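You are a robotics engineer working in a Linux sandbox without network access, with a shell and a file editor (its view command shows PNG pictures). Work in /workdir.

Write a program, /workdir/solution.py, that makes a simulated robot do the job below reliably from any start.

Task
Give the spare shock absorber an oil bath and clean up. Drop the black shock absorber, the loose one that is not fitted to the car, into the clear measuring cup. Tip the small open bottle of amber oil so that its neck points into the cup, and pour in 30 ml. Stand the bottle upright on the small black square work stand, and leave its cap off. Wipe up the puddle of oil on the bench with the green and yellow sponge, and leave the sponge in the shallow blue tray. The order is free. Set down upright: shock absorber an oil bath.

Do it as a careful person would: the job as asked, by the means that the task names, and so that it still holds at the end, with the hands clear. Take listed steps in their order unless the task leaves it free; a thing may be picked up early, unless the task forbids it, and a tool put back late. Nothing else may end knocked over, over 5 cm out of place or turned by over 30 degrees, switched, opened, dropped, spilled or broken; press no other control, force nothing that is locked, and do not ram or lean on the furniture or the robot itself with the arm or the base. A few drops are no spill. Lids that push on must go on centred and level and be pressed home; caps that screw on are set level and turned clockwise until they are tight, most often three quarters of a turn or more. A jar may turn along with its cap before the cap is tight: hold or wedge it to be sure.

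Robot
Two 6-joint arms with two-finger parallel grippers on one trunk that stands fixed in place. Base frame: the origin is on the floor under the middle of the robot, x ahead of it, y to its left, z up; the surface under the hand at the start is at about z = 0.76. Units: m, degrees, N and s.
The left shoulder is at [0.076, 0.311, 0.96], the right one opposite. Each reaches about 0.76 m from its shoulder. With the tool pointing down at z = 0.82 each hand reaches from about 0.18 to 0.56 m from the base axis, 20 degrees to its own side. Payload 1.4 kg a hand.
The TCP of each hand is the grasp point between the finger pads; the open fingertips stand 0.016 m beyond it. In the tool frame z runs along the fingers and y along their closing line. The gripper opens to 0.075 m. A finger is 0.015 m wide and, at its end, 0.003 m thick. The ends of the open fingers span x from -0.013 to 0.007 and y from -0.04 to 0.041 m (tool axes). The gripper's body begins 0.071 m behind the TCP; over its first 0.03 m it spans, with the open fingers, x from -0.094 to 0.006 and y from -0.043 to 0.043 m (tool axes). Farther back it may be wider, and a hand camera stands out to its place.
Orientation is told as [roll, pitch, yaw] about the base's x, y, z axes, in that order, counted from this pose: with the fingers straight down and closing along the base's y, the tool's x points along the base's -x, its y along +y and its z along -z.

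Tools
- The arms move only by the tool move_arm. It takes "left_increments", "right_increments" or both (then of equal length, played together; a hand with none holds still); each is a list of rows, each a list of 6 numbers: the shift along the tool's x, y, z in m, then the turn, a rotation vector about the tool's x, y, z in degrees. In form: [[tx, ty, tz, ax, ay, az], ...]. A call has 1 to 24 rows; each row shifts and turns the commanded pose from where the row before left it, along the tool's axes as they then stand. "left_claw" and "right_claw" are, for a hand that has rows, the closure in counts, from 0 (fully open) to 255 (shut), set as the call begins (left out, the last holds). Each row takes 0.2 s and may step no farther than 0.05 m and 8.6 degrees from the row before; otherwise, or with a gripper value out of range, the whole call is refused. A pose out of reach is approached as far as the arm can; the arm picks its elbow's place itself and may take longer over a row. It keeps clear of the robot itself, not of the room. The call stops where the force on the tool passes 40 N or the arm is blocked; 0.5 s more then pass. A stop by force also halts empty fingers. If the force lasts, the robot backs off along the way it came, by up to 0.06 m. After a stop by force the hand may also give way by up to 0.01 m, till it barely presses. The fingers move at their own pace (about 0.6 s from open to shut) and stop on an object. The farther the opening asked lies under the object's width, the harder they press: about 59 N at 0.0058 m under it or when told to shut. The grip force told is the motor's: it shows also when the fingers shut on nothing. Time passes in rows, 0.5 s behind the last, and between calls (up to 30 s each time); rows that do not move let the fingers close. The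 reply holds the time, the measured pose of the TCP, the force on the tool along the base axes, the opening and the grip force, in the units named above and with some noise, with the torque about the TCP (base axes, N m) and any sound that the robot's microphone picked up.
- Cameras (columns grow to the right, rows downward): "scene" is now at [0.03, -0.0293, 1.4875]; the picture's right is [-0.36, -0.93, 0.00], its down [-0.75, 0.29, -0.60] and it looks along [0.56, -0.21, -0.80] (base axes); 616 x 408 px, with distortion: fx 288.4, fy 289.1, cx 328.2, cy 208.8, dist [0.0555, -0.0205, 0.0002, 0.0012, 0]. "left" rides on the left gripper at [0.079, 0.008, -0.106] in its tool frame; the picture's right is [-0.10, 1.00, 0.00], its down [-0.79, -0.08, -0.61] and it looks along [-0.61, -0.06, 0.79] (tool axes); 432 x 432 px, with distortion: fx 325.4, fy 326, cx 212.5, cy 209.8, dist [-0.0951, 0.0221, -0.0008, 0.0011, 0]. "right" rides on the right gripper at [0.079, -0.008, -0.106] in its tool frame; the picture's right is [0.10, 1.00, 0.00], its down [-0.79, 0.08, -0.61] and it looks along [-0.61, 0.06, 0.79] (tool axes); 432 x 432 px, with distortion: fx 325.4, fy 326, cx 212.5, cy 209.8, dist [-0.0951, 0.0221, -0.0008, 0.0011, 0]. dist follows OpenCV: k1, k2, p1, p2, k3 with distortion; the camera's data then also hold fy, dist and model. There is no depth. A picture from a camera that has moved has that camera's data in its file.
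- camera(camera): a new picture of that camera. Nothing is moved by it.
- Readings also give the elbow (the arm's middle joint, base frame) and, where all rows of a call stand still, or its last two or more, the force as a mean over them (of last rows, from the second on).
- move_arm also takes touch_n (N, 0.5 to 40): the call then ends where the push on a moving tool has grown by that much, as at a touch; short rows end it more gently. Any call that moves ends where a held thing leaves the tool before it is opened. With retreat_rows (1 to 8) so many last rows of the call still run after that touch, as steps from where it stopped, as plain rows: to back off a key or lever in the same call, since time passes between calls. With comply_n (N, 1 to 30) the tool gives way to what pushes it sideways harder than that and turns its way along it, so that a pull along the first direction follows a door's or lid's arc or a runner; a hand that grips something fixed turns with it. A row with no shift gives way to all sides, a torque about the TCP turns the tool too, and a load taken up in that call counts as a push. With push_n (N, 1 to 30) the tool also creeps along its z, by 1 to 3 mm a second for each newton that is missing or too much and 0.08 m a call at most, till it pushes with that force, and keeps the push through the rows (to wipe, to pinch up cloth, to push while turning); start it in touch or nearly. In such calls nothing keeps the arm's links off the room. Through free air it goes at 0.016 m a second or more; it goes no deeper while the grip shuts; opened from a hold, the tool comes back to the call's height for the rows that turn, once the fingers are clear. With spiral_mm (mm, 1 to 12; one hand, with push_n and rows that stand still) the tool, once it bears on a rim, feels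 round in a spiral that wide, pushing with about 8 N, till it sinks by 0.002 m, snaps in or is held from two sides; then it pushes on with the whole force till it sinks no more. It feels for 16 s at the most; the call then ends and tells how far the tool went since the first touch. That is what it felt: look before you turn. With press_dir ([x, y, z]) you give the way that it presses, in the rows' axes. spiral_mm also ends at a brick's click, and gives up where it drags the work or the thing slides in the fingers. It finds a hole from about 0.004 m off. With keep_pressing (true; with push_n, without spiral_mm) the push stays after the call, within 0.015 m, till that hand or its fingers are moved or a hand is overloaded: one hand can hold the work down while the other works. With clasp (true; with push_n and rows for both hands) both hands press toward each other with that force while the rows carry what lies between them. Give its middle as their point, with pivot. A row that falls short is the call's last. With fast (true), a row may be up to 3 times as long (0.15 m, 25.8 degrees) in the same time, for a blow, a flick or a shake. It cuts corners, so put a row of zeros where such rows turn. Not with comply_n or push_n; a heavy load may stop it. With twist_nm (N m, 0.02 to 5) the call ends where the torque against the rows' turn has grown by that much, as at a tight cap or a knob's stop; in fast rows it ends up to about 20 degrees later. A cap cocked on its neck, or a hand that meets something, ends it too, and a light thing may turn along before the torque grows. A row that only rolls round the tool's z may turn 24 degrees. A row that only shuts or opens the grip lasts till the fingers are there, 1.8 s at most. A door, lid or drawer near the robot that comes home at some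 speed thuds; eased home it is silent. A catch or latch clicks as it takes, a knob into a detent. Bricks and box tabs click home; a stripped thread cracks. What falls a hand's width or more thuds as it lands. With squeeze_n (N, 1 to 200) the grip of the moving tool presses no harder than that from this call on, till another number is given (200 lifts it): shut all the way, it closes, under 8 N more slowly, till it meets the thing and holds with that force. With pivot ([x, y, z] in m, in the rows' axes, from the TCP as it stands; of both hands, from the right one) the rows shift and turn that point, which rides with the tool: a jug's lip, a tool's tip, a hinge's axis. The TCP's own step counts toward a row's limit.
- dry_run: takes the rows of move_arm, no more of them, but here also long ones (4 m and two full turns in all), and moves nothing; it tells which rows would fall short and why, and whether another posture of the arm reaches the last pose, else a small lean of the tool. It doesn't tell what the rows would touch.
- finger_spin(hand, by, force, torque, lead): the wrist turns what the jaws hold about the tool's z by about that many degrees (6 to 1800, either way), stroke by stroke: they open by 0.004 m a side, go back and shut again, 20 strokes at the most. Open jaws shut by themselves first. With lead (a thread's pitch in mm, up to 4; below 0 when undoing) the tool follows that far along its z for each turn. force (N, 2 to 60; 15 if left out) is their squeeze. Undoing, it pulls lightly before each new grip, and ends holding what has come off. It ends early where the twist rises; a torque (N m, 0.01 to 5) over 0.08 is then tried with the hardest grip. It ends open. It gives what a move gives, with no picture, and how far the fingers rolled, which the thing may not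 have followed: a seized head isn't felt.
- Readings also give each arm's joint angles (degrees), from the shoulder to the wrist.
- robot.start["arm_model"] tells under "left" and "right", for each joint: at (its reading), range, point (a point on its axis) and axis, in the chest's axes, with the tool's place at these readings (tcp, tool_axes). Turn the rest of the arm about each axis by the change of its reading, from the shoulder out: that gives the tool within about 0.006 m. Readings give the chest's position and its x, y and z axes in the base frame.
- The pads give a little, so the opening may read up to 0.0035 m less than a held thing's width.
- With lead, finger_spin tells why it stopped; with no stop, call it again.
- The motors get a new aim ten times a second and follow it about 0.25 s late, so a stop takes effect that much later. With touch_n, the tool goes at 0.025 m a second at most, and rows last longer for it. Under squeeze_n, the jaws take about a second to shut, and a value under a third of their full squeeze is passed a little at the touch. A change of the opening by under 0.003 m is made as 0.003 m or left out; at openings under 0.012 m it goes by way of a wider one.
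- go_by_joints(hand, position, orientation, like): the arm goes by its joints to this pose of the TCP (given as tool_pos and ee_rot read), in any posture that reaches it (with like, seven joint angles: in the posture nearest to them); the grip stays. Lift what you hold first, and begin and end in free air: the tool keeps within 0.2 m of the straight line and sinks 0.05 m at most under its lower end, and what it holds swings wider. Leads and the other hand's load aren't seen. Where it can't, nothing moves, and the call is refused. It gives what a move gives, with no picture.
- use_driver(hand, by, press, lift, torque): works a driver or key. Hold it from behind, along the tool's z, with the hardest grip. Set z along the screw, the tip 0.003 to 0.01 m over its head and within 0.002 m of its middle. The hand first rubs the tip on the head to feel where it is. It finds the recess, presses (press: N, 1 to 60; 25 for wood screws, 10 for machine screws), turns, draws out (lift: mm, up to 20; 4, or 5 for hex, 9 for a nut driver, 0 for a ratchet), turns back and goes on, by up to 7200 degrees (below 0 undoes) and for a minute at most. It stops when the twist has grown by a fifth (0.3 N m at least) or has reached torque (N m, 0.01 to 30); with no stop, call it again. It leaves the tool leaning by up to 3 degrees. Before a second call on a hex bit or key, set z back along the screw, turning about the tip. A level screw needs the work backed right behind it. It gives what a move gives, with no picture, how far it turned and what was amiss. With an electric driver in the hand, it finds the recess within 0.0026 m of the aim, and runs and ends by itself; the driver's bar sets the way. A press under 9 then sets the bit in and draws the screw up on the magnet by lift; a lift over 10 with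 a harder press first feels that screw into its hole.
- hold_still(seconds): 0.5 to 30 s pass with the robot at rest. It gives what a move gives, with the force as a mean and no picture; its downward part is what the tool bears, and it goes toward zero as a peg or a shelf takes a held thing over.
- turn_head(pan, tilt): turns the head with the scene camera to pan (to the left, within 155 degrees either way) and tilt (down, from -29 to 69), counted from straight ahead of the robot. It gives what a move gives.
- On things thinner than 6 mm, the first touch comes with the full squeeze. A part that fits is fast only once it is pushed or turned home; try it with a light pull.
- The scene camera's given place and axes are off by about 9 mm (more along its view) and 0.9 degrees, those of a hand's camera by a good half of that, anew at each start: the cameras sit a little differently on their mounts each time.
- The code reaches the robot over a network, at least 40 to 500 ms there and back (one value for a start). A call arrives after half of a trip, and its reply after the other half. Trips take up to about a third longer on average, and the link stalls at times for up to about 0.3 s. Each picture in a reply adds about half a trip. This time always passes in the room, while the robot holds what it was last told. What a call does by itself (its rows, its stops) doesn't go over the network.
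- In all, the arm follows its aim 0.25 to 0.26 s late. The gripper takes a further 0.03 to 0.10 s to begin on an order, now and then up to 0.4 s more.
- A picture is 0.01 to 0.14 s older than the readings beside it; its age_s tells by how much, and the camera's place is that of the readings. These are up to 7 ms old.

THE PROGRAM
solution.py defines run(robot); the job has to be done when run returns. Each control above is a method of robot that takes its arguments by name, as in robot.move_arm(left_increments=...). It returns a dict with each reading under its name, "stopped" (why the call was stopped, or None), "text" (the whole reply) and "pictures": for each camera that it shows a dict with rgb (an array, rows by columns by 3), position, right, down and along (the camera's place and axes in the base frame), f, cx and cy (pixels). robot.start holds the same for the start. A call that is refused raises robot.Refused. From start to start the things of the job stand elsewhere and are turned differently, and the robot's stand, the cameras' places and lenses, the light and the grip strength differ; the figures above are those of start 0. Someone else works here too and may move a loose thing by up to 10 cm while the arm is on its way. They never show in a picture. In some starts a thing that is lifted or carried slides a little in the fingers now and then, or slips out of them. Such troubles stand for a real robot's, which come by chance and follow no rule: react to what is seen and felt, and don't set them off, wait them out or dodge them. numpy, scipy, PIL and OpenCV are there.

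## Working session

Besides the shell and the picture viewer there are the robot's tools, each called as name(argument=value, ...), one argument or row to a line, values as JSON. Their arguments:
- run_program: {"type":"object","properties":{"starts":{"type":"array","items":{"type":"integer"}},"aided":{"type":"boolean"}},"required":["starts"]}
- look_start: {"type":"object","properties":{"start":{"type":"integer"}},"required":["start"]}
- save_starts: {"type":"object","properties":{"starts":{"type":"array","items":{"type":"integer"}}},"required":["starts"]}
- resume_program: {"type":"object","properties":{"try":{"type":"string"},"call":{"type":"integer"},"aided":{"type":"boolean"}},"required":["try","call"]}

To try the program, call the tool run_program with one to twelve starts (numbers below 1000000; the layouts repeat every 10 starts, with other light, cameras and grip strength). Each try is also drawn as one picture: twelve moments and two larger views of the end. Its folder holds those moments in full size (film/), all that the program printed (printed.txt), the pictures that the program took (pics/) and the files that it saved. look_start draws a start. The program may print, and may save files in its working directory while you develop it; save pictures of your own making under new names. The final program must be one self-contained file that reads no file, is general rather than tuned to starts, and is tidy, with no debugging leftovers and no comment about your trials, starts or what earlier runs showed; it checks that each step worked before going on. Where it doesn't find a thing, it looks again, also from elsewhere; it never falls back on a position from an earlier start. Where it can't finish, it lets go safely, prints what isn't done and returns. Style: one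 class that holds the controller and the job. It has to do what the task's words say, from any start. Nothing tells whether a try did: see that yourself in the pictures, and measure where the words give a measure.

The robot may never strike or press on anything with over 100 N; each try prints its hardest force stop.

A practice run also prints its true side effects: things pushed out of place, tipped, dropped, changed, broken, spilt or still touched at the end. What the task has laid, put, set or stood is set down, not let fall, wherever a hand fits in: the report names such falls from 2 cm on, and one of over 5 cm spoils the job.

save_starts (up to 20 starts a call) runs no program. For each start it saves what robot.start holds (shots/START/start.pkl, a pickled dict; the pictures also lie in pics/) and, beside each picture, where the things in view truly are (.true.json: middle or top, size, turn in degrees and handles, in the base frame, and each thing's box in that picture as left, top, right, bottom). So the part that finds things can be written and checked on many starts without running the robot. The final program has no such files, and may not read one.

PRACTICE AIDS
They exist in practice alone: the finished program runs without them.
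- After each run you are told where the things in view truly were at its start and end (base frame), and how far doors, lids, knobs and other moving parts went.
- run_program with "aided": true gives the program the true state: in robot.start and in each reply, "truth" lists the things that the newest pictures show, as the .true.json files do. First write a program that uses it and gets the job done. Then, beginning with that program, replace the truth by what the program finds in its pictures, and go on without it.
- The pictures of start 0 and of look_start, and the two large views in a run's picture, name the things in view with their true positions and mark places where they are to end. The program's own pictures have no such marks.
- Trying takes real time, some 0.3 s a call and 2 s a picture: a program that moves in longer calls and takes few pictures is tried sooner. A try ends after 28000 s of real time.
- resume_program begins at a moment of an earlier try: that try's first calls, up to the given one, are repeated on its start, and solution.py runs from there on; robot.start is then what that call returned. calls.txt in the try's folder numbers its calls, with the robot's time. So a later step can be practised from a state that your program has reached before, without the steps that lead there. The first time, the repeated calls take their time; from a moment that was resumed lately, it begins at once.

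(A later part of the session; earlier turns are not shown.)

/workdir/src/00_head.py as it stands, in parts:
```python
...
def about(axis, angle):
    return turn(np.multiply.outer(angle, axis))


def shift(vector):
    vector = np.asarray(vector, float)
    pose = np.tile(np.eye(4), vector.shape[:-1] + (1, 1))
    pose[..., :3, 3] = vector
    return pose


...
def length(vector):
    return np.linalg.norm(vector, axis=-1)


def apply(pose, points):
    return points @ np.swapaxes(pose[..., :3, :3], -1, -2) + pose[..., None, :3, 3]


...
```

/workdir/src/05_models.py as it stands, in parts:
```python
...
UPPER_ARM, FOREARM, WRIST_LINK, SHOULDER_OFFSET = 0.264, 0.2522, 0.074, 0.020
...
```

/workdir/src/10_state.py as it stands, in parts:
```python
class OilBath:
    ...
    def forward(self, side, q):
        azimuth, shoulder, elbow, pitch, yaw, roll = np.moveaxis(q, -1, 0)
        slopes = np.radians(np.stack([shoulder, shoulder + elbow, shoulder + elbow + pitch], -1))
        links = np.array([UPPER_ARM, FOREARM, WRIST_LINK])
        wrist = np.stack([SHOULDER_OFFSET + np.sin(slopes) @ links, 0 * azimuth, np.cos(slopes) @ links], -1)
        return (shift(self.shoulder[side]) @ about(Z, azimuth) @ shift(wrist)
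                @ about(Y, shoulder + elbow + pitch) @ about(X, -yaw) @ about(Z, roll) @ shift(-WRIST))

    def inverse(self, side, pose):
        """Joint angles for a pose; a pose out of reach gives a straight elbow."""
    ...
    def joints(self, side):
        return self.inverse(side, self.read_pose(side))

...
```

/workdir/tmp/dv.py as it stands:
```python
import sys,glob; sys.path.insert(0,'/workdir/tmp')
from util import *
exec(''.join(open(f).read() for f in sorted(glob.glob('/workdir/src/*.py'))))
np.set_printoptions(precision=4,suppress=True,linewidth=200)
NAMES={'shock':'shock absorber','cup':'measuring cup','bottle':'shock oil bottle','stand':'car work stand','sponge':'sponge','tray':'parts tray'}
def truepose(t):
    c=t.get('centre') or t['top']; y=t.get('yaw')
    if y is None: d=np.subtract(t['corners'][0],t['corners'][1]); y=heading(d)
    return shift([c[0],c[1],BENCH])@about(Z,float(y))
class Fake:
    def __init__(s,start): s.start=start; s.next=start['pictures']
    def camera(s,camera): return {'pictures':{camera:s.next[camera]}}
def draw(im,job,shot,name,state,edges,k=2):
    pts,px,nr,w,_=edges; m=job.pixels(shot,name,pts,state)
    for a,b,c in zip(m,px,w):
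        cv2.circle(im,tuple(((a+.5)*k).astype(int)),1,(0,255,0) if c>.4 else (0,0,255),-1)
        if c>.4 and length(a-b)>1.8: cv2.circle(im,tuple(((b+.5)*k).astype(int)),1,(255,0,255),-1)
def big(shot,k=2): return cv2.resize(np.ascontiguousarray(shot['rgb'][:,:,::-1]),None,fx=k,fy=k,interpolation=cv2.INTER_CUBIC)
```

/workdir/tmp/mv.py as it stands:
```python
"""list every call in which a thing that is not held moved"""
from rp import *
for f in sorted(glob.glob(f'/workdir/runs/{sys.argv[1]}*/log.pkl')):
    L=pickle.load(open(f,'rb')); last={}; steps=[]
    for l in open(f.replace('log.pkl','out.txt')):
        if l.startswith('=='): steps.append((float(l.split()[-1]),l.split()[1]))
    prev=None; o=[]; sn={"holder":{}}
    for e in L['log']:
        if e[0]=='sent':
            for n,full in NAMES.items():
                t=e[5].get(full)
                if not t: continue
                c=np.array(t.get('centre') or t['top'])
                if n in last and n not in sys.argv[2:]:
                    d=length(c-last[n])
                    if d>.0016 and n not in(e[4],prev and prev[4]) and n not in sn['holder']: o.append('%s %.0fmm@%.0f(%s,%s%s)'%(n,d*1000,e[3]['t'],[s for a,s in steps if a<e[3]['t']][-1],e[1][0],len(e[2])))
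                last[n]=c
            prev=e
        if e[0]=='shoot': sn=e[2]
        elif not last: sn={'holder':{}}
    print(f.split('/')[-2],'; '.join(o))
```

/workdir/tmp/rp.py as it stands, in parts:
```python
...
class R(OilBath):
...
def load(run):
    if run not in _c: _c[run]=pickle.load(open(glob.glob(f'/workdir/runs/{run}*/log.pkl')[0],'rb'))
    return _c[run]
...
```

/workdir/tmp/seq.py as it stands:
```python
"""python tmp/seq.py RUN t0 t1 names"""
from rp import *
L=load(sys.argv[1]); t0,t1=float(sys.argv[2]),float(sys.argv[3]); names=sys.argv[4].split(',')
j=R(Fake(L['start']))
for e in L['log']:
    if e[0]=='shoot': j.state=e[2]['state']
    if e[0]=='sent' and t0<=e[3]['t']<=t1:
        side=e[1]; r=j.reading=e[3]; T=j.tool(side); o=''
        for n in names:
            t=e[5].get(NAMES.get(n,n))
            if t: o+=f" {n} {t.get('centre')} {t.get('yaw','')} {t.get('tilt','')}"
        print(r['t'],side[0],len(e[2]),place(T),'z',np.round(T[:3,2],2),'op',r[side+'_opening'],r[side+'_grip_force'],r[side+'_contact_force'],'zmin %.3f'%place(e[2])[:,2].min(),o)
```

```bash
cd /workdir/tmp && sed -i 's/d=length(c-last\[n\])/d=length((c-last[n])[:2])/' mv.py; python seq.py 016_start34 140 173 cup,bottle | awk '$2=="l"' | cut -c1-200;  python seq.py 016_start31 380 412 cup,bottle | awk '$2=="l"' | cut -c1-200; awk '/== pour/{f=1} f' ../runs/016_start34/out.txt | grep -E "^     (bottle|cup)" | cut -c1-100 | sed -n 1,30p
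```

```text
142.4 l 8 [0.6063 0.1872 0.8555] z [ 0.29 -0.33 -0.9 ] op 0.0421 22.3 [-10.8, 1.6, -2.0] zmin 0.844  cup [0.585, 0.138, 0.79] -154.0 0 bottle [0.607, 0.177, 0.861] -65.0 46
145.7 l 7 [0.6085 0.1884 0.8461] z [ 0.32 -0.27 -0.91] op 0.0421 22.2 [-7.4, 0.6, -1.1] zmin 0.840  cup [0.585, 0.138, 0.79] -154.0 0 bottle [0.608, 0.179, 0.849] -62.0 50
149.1 l 7 [0.6103 0.1905 0.8375] z [ 0.36 -0.22 -0.91] op 0.0421 21.8 [-4.1, -0.9, -1.2] zmin 0.840  cup [0.585, 0.138, 0.79] -154.0 0 bottle [0.61, 0.181, 0.839] -60.0 54
152.3 l 7 [0.6106 0.1931 0.8364] z [ 0.38 -0.16 -0.91] op 0.0421 21.8 [-8.5, 1.1, -0.9] zmin 0.839  cup [0.585, 0.138, 0.79] -154.0 0 bottle [0.611, 0.183, 0.838] -57.0 58
155.5 l 7 [0.6124 0.1935 0.8351] z [ 0.42 -0.11 -0.9 ] op 0.0421 21.3 [-2.2, 0.1, -0.7] zmin 0.834  cup [0.583, 0.135, 0.79] -153.0 0 bottle [0.612, 0.184, 0.836] -55.0 62
158.7 l 7 [0.6105 0.1954 0.8332] z [ 0.44 -0.05 -0.9 ] op 0.0421 21.6 [-1.8, -0.2, -0.5] zmin 0.837  cup [0.583, 0.135, 0.79] -153.0 0 bottle [0.61, 0.185, 0.834] -52.0 66
161.8 l 7 [0.6117 0.1956 0.8342] z [ 0.47 -0.   -0.88] op 0.0421 21.7 [-4.8, 1.9, -2.5] zmin 0.835  cup [0.583, 0.135, 0.79] -153.0 0 bottle [0.612, 0.186, 0.834] -49.0 70
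165.7 l 10 [0.6133 0.1966 0.8391] z [ 0.49  0.03 -0.87] op 0.0421 21.5 [-1.5, -0.4, -3.0] zmin 0.842  cup [0.583, 0.135, 0.79] -153.0 0 bottle [0.613, 0.187, 0.838] -47.0 72
168.3 l 6 [0.6062 0.1805 0.8897] z [ 0.21 -0.46 -0.86] op 0.0421 21.5 [-13.6, -0.2, -3.7] zmin 0.839  cup [0.583, 0.135, 0.79] -153.0 0 bottle [0.608, 0.173, 0.892] -68.0 36
387.7 l 8 [0.42   0.1681 0.8648] z [ 0.12  0.21 -0.97] op 0.0422 23.5 [5.4, -1.6, -2.4] zmin 0.842  cup [0.442, 0.188, 0.79] 85.0 0 bottle [0.426, 0.154, 0.865] -92.0 46
390.2 l 7 [0.4204 0.1626 0.8521] z [ 0.09  0.14 -0.99] op 0.0422 23.8 [-3.3, 2.2, -2.3] zmin 0.844  cup [0.442, 0.188, 0.79] 85.0 0 bottle [0.425, 0.151, 0.851] -90.0 50
392.8 l 7 [0.4189 0.1612 0.8419] z [ 0.05  0.08 -1.  ] op 0.0422 23.4 [4.5, -0.5, -0.2] zmin 0.842  cup [0.442, 0.188, 0.79] 85.0 0 bottle [0.424, 0.149, 0.841] -87.0 54
395.4 l 7 [0.4193 0.1599 0.8412] z [ 0.02  0.02 -1.  ] op 0.0422 23.2 [-0.6, 0.5, -2.2] zmin 0.842  cup [0.442, 0.188, 0.79] 85.0 0 bottle [0.424, 0.148, 0.84] -85.0 58
397.9 l 7 [0.4182 0.1584 0.8383] z [-0.01 -0.04 -1.  ] op 0.0422 23.6 [6.3, -0.6, -1.3] zmin 0.840  cup [0.442, 0.188, 0.79] 85.0 0 bottle [0.423, 0.146, 0.837] -81.0 62
400.4 l 7 [0.4166 0.1575 0.8394] z [-0.05 -0.09 -0.99] op 0.0422 23.8 [5.7, -0.9, -2.4] zmin 0.841  cup [0.443, 0.19, 0.79] 85.0 0 bottle [0.422, 0.145, 0.838] -77.0 66
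402.8 l 7 [0.4167 0.1558 0.8415] z [-0.08 -0.15 -0.98] op 0.0422 23.3 [5.0, -0.2, -0.8] zmin 0.841  cup [0.443, 0.19, 0.79] 85.0 0 bottle [0.422, 0.144, 0.841] -72.0 70
405.4 l 7 [0.4156 0.1551 0.8394] z [-0.12 -0.22 -0.97] op 0.0422 23.3 [7.7, -0.2, -3.0] zmin 0.837  cup [0.443, 0.19, 0.79] 85.0 0 bottle [0.422, 0.143, 0.84] -66.0 74
408.2 l 9 [0.4154 0.1553 0.8357] z [-0.14 -0.26 -0.96] op 0.0422 22.6 [-0.4, 0.8, -0.9] zmin 0.836  cup [0.443, 0.19, 0.79] 85.0 0 bottle [0.422, 0.143, 0.837] -61.0 77
410.4 l 6 [0.4283 0.1669 0.9063] z [ 0.23  0.34 -0.91] op 0.0422 22.7 [-2.1, 2.1, -2.8] zmin 0.855  cup [0.443, 0.19, 0.79] 85.0 0 bottle [0.434, 0.154, 0.902] -97.0 36
     bottle ok q0.91 s1.22 u3.82 e(1 6 0)
     bottle ok q0.89 s0.13 u2.69 e(1 6 0)
     bottle ok q0.80 s0.02 u0.51 e(1 6 2) t0/1
     cup ok q0.97 s0.20 u0.69 e(-1 7 0)
     cup ok q0.98 s0.34 u2.09 e(-1 7 0)
     bottle ok q0.80 s0.02 u0.37 e(-2 6 -1) t34/35
     cup ok q0.78 s0.61 u0.65 e(-1 7 0)
     cup ok q0.89 s0.15 u0.13 e(-1 7 0)
     bottle ok q0.78 s0.10 u0.70 e(-2 5 -1) t45/46
     cup ok q0.88 s0.16 u0.79 e(-1 7 0)
     cup ok q0.93 s0.20 u0.12 e(-1 7 0)
     bottle ok q0.75 s0.05 u0.18 e(-2 5 0) t49/50
     cup ok q0.86 s0.19 u0.12 e(-1 7 0)
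     bottle ok q0.73 s1.34 u0.05 e(-2 5 0) t53/54
     cup ok q0.84 s0.23 u0.07 e(-1 7 0)
     bottle ok q0.75 s1.15 u0.05 e(-2 5 0) t57/58
     cup ok q0.82 s0.29 u2.01 e(1 10 0)
     bottle ok q0.78 s0.98 u0.06 e(-2 5 1) t62/62
     cup ok q0.79 s0.29 u0.97 e(1 10 0)
     bottle ok q0.77 s0.73 u0.07 e(-2 5 0) t65/66
     cup ok q0.71 s0.17 u0.46 e(1 10 0)
     bottle ok q0.75 s0.68 u0.07 e(-2 4 0) t69/70
     cup ok q0.73 s0.26 u0.23 e(1 10 0)
     bottle ok q0.81 s0.01 u0.12 e(-1 5 0) t20/22
     bottle ok q0.76 s0.02 u0.16 e(0 5 3) t0/1
     bottle ok q0.85 s1.45 u1.69 e(-2 5 0)
     cup ok q0.99 s0.04 u0.47 e(1 10 0)
     cup ok q0.93 s0.32 u4.44 e(1 9 0)
     cup ok q0.95 s0.02 u0.23 e(1 9 0)
     bottle ok q0.83 s0.32 u0.39 e(-1 6 0)
```

```bash
cd /workdir/tmp && cat > sk.py <<'EOF'
from rp import *
def skel(j,side,q):
    az,sh,el,pi=q[:4]; s=np.radians([sh,sh+el,sh+el+pi]); L=np.array([UPPER_ARM,FOREARM,WRIST_LINK])
    pts=np.c_[SHOULDER_OFFSET+np.r_[0,np.cumsum(L*np.sin(s))],np.zeros(4),np.r_[0,np.cumsum(L*np.cos(s))]]
    pts=apply(shift(j.shoulder[side])@about(Z,az),pts); T=j.forward(side,q)
    g=apply(T,np.array([(-.044,0,-.09),(0,0,0),(.079,0,-.113)]))
    segs={'up':(pts[0],pts[1]),'fore':(pts[1],pts[2]),'link':(pts[2],pts[3]),'body':(pts[3],g[0]),'fing':(g[0],g[1]),'cam':(g[0],g[2])}
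    return {k:np.linspace(a,b,15) for k,(a,b) in segs.items()}
for i in range(30,40):
    L=load(f'016_start{i}'); j=R(Fake(L['start'])); best=[]
    for e in L['log']:
        if e[0]=='sent':
            j.reading=e[3]; other='left' if e[1]=='right' else 'right'
            if min(j.joints('right')[0],50)<0: continue
            B=skel(j,other,j.joints(other))
            for q in j.inverse(e[1],e[2]):
                A=skel(j,e[1],q)
                best.append(min((length(a[:,None]-b).min(),e[3]['t'],e[1][0]+':'+ka,kb) for ka,a in A.items() for kb,b in B.items()))
            if i==35 and e[3]['t']>196: break
    print(i,min(best), [b for b in best if b[1]==193.0] if i==35 else '')
L=load('016_start30'); print([(e[3]['left_opening'],e[3]['left_grip_force']) for e in L['log'] if e[0]=='sent' and 213<e[3]['t']<218])
EOF
python sk.py
```

```text
30 (np.float64(0.18304062879038352), 280.5, 'l:body', 'fing') 
31 (np.float64(0.1732448212110075), 390.2, 'l:cam', 'fing') 
32 (np.float64(0.07636028514138773), 106.5, 'r:fing', 'cam') 
33 (np.float64(0.18003963175377583), 369.2, 'l:cam', 'fing') 
34 (np.float64(0.19477019230118553), 165.7, 'l:body', 'fing') 
35 (np.float64(0.11916198364455977), 197.4, 'l:up', 'link') [(np.float64(0.1442794419782756), 193.0, 'l:up', 'body'), (np.float64(0.1370270427907751), 193.0, 'l:up', 'body'), (np.float64(0.13198706598711005), 193.0, 'l:up', 'body'), (np.float64(0.1263429436095074), 193.0, 'l:up', 'body'), (np.float64(0.1263429436095074), 193.0, 'l:up', 'body'), (np.float64(0.1351876849782458), 193.0, 'l:up', 'body'), (np.float64(0.13787464394026935), 193.0, 'l:up', 'body'), (np.float64(0.14173072336386092), 193.0, 'l:up', 'body')]
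36 (np.float64(0.04706758913444639), 268.7, 'r:fing', 'cam') 
37 (np.float64(0.17731400372719228), 193.7, 'l:body', 'fing') 
38 (np.float64(0.15917233303856762), 289.3, 'l:body', 'fing') 
39 (np.float64(0.1685894121695357), 455.2, 'l:body', 'fing') 
[(0.0165, 5.1), (0.0749, 0.0)]
```

```bash
cd /workdir && cat tmp/t2.py tmp/dv.py build.sh; cat dev/x6.py
```

```text
exec(open('tmp/dv.py').read())
import time
def layout(n):
    T={}
    for m in range(n,60,10):
      for c in ['scene','left','right']:
        for t in json.load(open(f'/workdir/shots/{m}/pics/000_{c}.true.json'))['things']: T.setdefault(t['name'],t)
    return {k:truepose(T[v]) for k,v in NAMES.items()}
def desc(T):
    z=T[:3,2]; y=T[:3,1]; yaw=heading(y)-90; L=about(Z,-yaw)@T
    return f"y{(yaw+180)%360-180:.0f} l{np.degrees(np.arctan2(L[0,2],np.hypot(L[1,2],L[2,2]))):.0f} s{np.degrees(np.arcsin(y[2])):.0f}"
def sethold(job,name,T,side):
    q=job.inverse(side,T); r=Rotation.from_matrix((T@about(Y,180.))[:3,:3]).as_euler('xyz',degrees=True)
    job.reading=dict(job.reading,**{side+'_tool_pos':place(T),side+'_ee_rot':r,side+'_opening':{'bottle':.043,'shock':.015,'sponge':.04}[name]})
    P=job.pose(name); yaw=heading(T[:3,1])-90
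    if name=='bottle': P=shift(place(P))@about(Z,yaw)
    elif P[:3,1]@T[:3,1]<0: P=P@about(Z,180.)
    job.assume(name,P,side)
def van(job,side,name,goal):
    job.shoot(side); V=job.vantage(side,name,goal); sh=job.shots[side]
    px=job.lens(sh,apply(np.linalg.inv(V@job.mount[side])@job.pose(name),CLOUDS[name]))
    return f"van{np.round((place(V)-place(goal))*100).astype(int)}b{length(rotvec(np.linalg.inv(goal)@V)):.0f} hid{job.sample(sh['hidden'].astype(np.float32),px,1).mean():.2f}"
if __name__=='__main__':
  for n in range(10):
    job=OilBath(Fake(shot(n))); t=time.time(); job.shoot('scene'); job.shots['scene']['colour'][:]=1
    for k,v in layout(n).items(): job.assume(k,v)
    job.note=lambda k,*a: print('   ',k,*[np.round(x,3) for x in a])
    job.puddle=job.spot('stand')+[-.18,-.055,0]+rings([(0,1)],12)*[.03,.036,0]
    T=job.pose('sponge')@job.plan_sponge()[-1]; sethold(job,'sponge',T,'right'); P,c=job.tray_options(job.grasp_of('sponge')); i=c.argmin()
    o=[n,'sponge',desc(T),'tray',desc(P[i][0]),desc(P[i][3]),round(c[i],1),van(job,'right','tray',P[i][0])]
    W=job.plan_stroke(job.puddle); o+=['wipe',desc(W[0]),round(length(place(W[0])-place(W[-1])),3)]
    job.assume('sponge',job.pose('tray')@along(Z,.006),'tray')
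    T=job.pose('bottle')@job.plan_bottle()[-1]; sethold(job,'bottle',T,'left'); job.plan_pour(); P,c=job.stand_options(job.grasp_of('bottle'))
    o+=['\n  bottle',desc(T),'stand',round(c.min(),1),van(job,'left','stand',P[c.argmin()])]; job.assume('bottle',job.pose('stand')@along(Z,.05),'stand')
    T=job.pose('shock')@job.plan_shock()[-1]; sethold(job,'shock',T,'left'); g=job.grasp_of('shock'); P,c=job.bath_options(g); i=c.argmin(); S=P[i]@np.linalg.inv(g)
    o+=['| shock',desc(T),'in',desc(P[i]),'tilt',round(np.degrees(np.arccos(S[2,0]))),'tip',round((apply(S,np.array([[-.0305,0,.008]]))[0,2]-BENCH)*1000),round(c[i],1),van(job,'left','cup',P[i]),f'{time.time()-t:.1f}s']
    print(*o)
import sys,glob; sys.path.insert(0,'/workdir/tmp')
from util import *
exec(''.join(open(f).read() for f in sorted(glob.glob('/workdir/src/*.py'))))
np.set_printoptions(precision=4,suppress=True,linewidth=200)
NAMES={'shock':'shock absorber','cup':'measuring cup','bottle':'shock oil bottle','stand':'car work stand','sponge':'sponge','tray':'parts tray'}
def truepose(t):
    c=t.get('centre') or t['top']; y=t.get('yaw')
    if y is None: d=np.subtract(t['corners'][0],t['corners'][1]); y=heading(d)
    return shift([c[0],c[1],BENCH])@about(Z,float(y))
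class Fake:
    def __init__(s,start): s.start=start; s.next=start['pictures']
    def camera(s,camera): return {'pictures':{camera:s.next[camera]}}
def draw(im,job,shot,name,state,edges,k=2):
    pts,px,nr,w,_=edges; m=job.pixels(shot,name,pts,state)
    for a,b,c in zip(m,px,w):
        cv2.circle(im,tuple(((a+.5)*k).astype(int)),1,(0,255,0) if c>.4 else (0,0,255),-1)
        if c>.4 and length(a-b)>1.8: cv2.circle(im,tuple(((b+.5)*k).astype(int)),1,(255,0,255),-1)
def big(shot,k=2): return cv2.resize(np.ascontiguousarray(shot['rgb'][:,:,::-1]),None,fx=k,fy=k,interpolation=cv2.INTER_CUBIC)
#!/bin/bash
cd /workdir; cat src/*.py dev/hooks.py "$@" > solution.py; python -c "import ast;ast.parse(open('solution.py').read())"; wc -l solution.py
def run(robot):
    s=FF(robot); var={-21.1:0,-9.0:1}.get(robot.start['head pan, tilt'][0],2); P('var',var)
    def st(tag,k,n):
        t=s.truth[n]; R,p=s.pose(k)
        P(tag,s.r['t'],p,s.r[k+'_opening'],s.r[k+'_grip_force'],s.r[k+'_contact_force'],t['centre'],t.get('tilt'),t.get('yaw'),t.get('foot_top_z',t.get('top_z')),s.r['stopped'])
    s.goj('left',hand(0,0),[0.25,0.5,1.03]); s.goj('right',hand(0,0),[0.25,-0.5,1.03])
    s.note(robot.turn_head(pan=0,tilt=55)); s.pic('scene','scene')
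    k='left'; n='shock absorber'; t=s.truth[n]; c=np.array(t['centre']); a=rot(Z,28)@X; R=hand(28,-15)
    p=c+a*0.012; s.goj(k,R,p+[0,0,0.11]); s.pic(k,'shock')
    s.lin(k,R,p+[0,0,0.035]); s.fine(k,R,p+[0,0,0.035]); s.pic(k,'shock'); st('above',k,n)
    s.lin(k,R,p+[0,0,-0.012],step=0.004,touch_n=[4,6,8][var],claw=90); st('touch',k,n); s.pic(k,'shock')
    R1,p1=s.pose(k); s.lin(k,R1,p1+[0,0,0.002]); st('back',k,n)
    s.grip(k,255,squeeze_n=20); st('grip',k,n)
    s.lin(k,R1,p1+[0,0,0.12]); st('lift',k,n); s.pic(k,'shock')
    cup=np.array(s.truth['measuring cup']['centre']); R=hand(-20,57); p=np.r_[cup[:2],0.89]; s.goj(k,R,p); s.fine(k,R,p); st('over',k,n); s.pic(k,'shock')
    d=cup-np.array(s.truth[n]['centre']); p=s.pose(k)[1]+[d[0],d[1],d[2]+0.010]
    s.lin(k,R,p+[0,0,0.05]); s.fine(k,R,p+[0,0,0.05]); s.lin(k,R,p,step=0.008); st('in',k,n); s.pic(k,'shock')
    s.grip(k,160); st('open',k,n); s.lin(k,R,p+[-0.01,0,0.07]); st('away',k,n); s.pic(k,'shock'); P(s.truth['measuring cup'])
    s.goj(k,hand(-70,30),[0.37,0.27,0.93])
    k='right'; n='sponge'; c=np.array(s.truth[n]['centre']); R=hand(-6,20)
    p=np.r_[c[:2],0.87]; s.goj(k,R,p); s.pic(k,'sponge')
    p=np.r_[c[:2]-[0,0.004],0.788]; s.lin(k,R,p,step=0.015); s.fine(k,R,p); st('at',k,n)
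    s.grip(k,[90,110,130][var]); s.grip(k,[90,110,130][var]); st('grip',k,n); z=s.pose(k)[1][2]
    s.lin(k,R,p+[0,0,0.05]); st('lift',k,n); s.pic(k,'sponge')
    zz=z-[0.0,0.003,0.006][var]
    for i,(a,b) in enumerate((([0.44,-0.02],[0.44,0.07]),([0.44,0.07],[0.44,0.0]),([0.41,0.045],[0.47,0.045]))):
        s.lin(k,R,np.r_[a,z+0.04]); s.lin(k,R,np.r_[a,zz],step=0.01); s.fine(k,R,np.r_[a,zz],n=2); st('down',k,n)
        s.lin(k,R,np.r_[b,zz],step=0.01); st('wiped',k,n)
        s.lin(k,R,np.r_[b,z+0.06]); s.pic('left','wipe')
    t=s.truth['parts tray']; c=np.array(t['centre']); R=hand(76,20); p=np.r_[c[:2],0.88]; P(s.kin[k].ik(R,p),s.kin[k].ik(R,p-[0,0,0.09]))
    s.goj(k,R,p); s.pic(k,'tray'); s.pic('scene','end')
    d=c-np.array(s.truth[n]['centre']); p=s.pose(k)[1]+[d[0],d[1],d[2]+0.009]
    s.lin(k,R,p+[0,0,0.03]); s.fine(k,R,p+[0,0,0.03]); st('over',k,n); s.pic(k,'tray'); s.lin(k,R,p,step=0.008); st('in',k,n); s.grip(k,30); s.lin(k,R,p+[0,0,0.08]); st('away',k,n); s.pic(k,'tray')
    P(s.truth['parts tray']); s.save()
```

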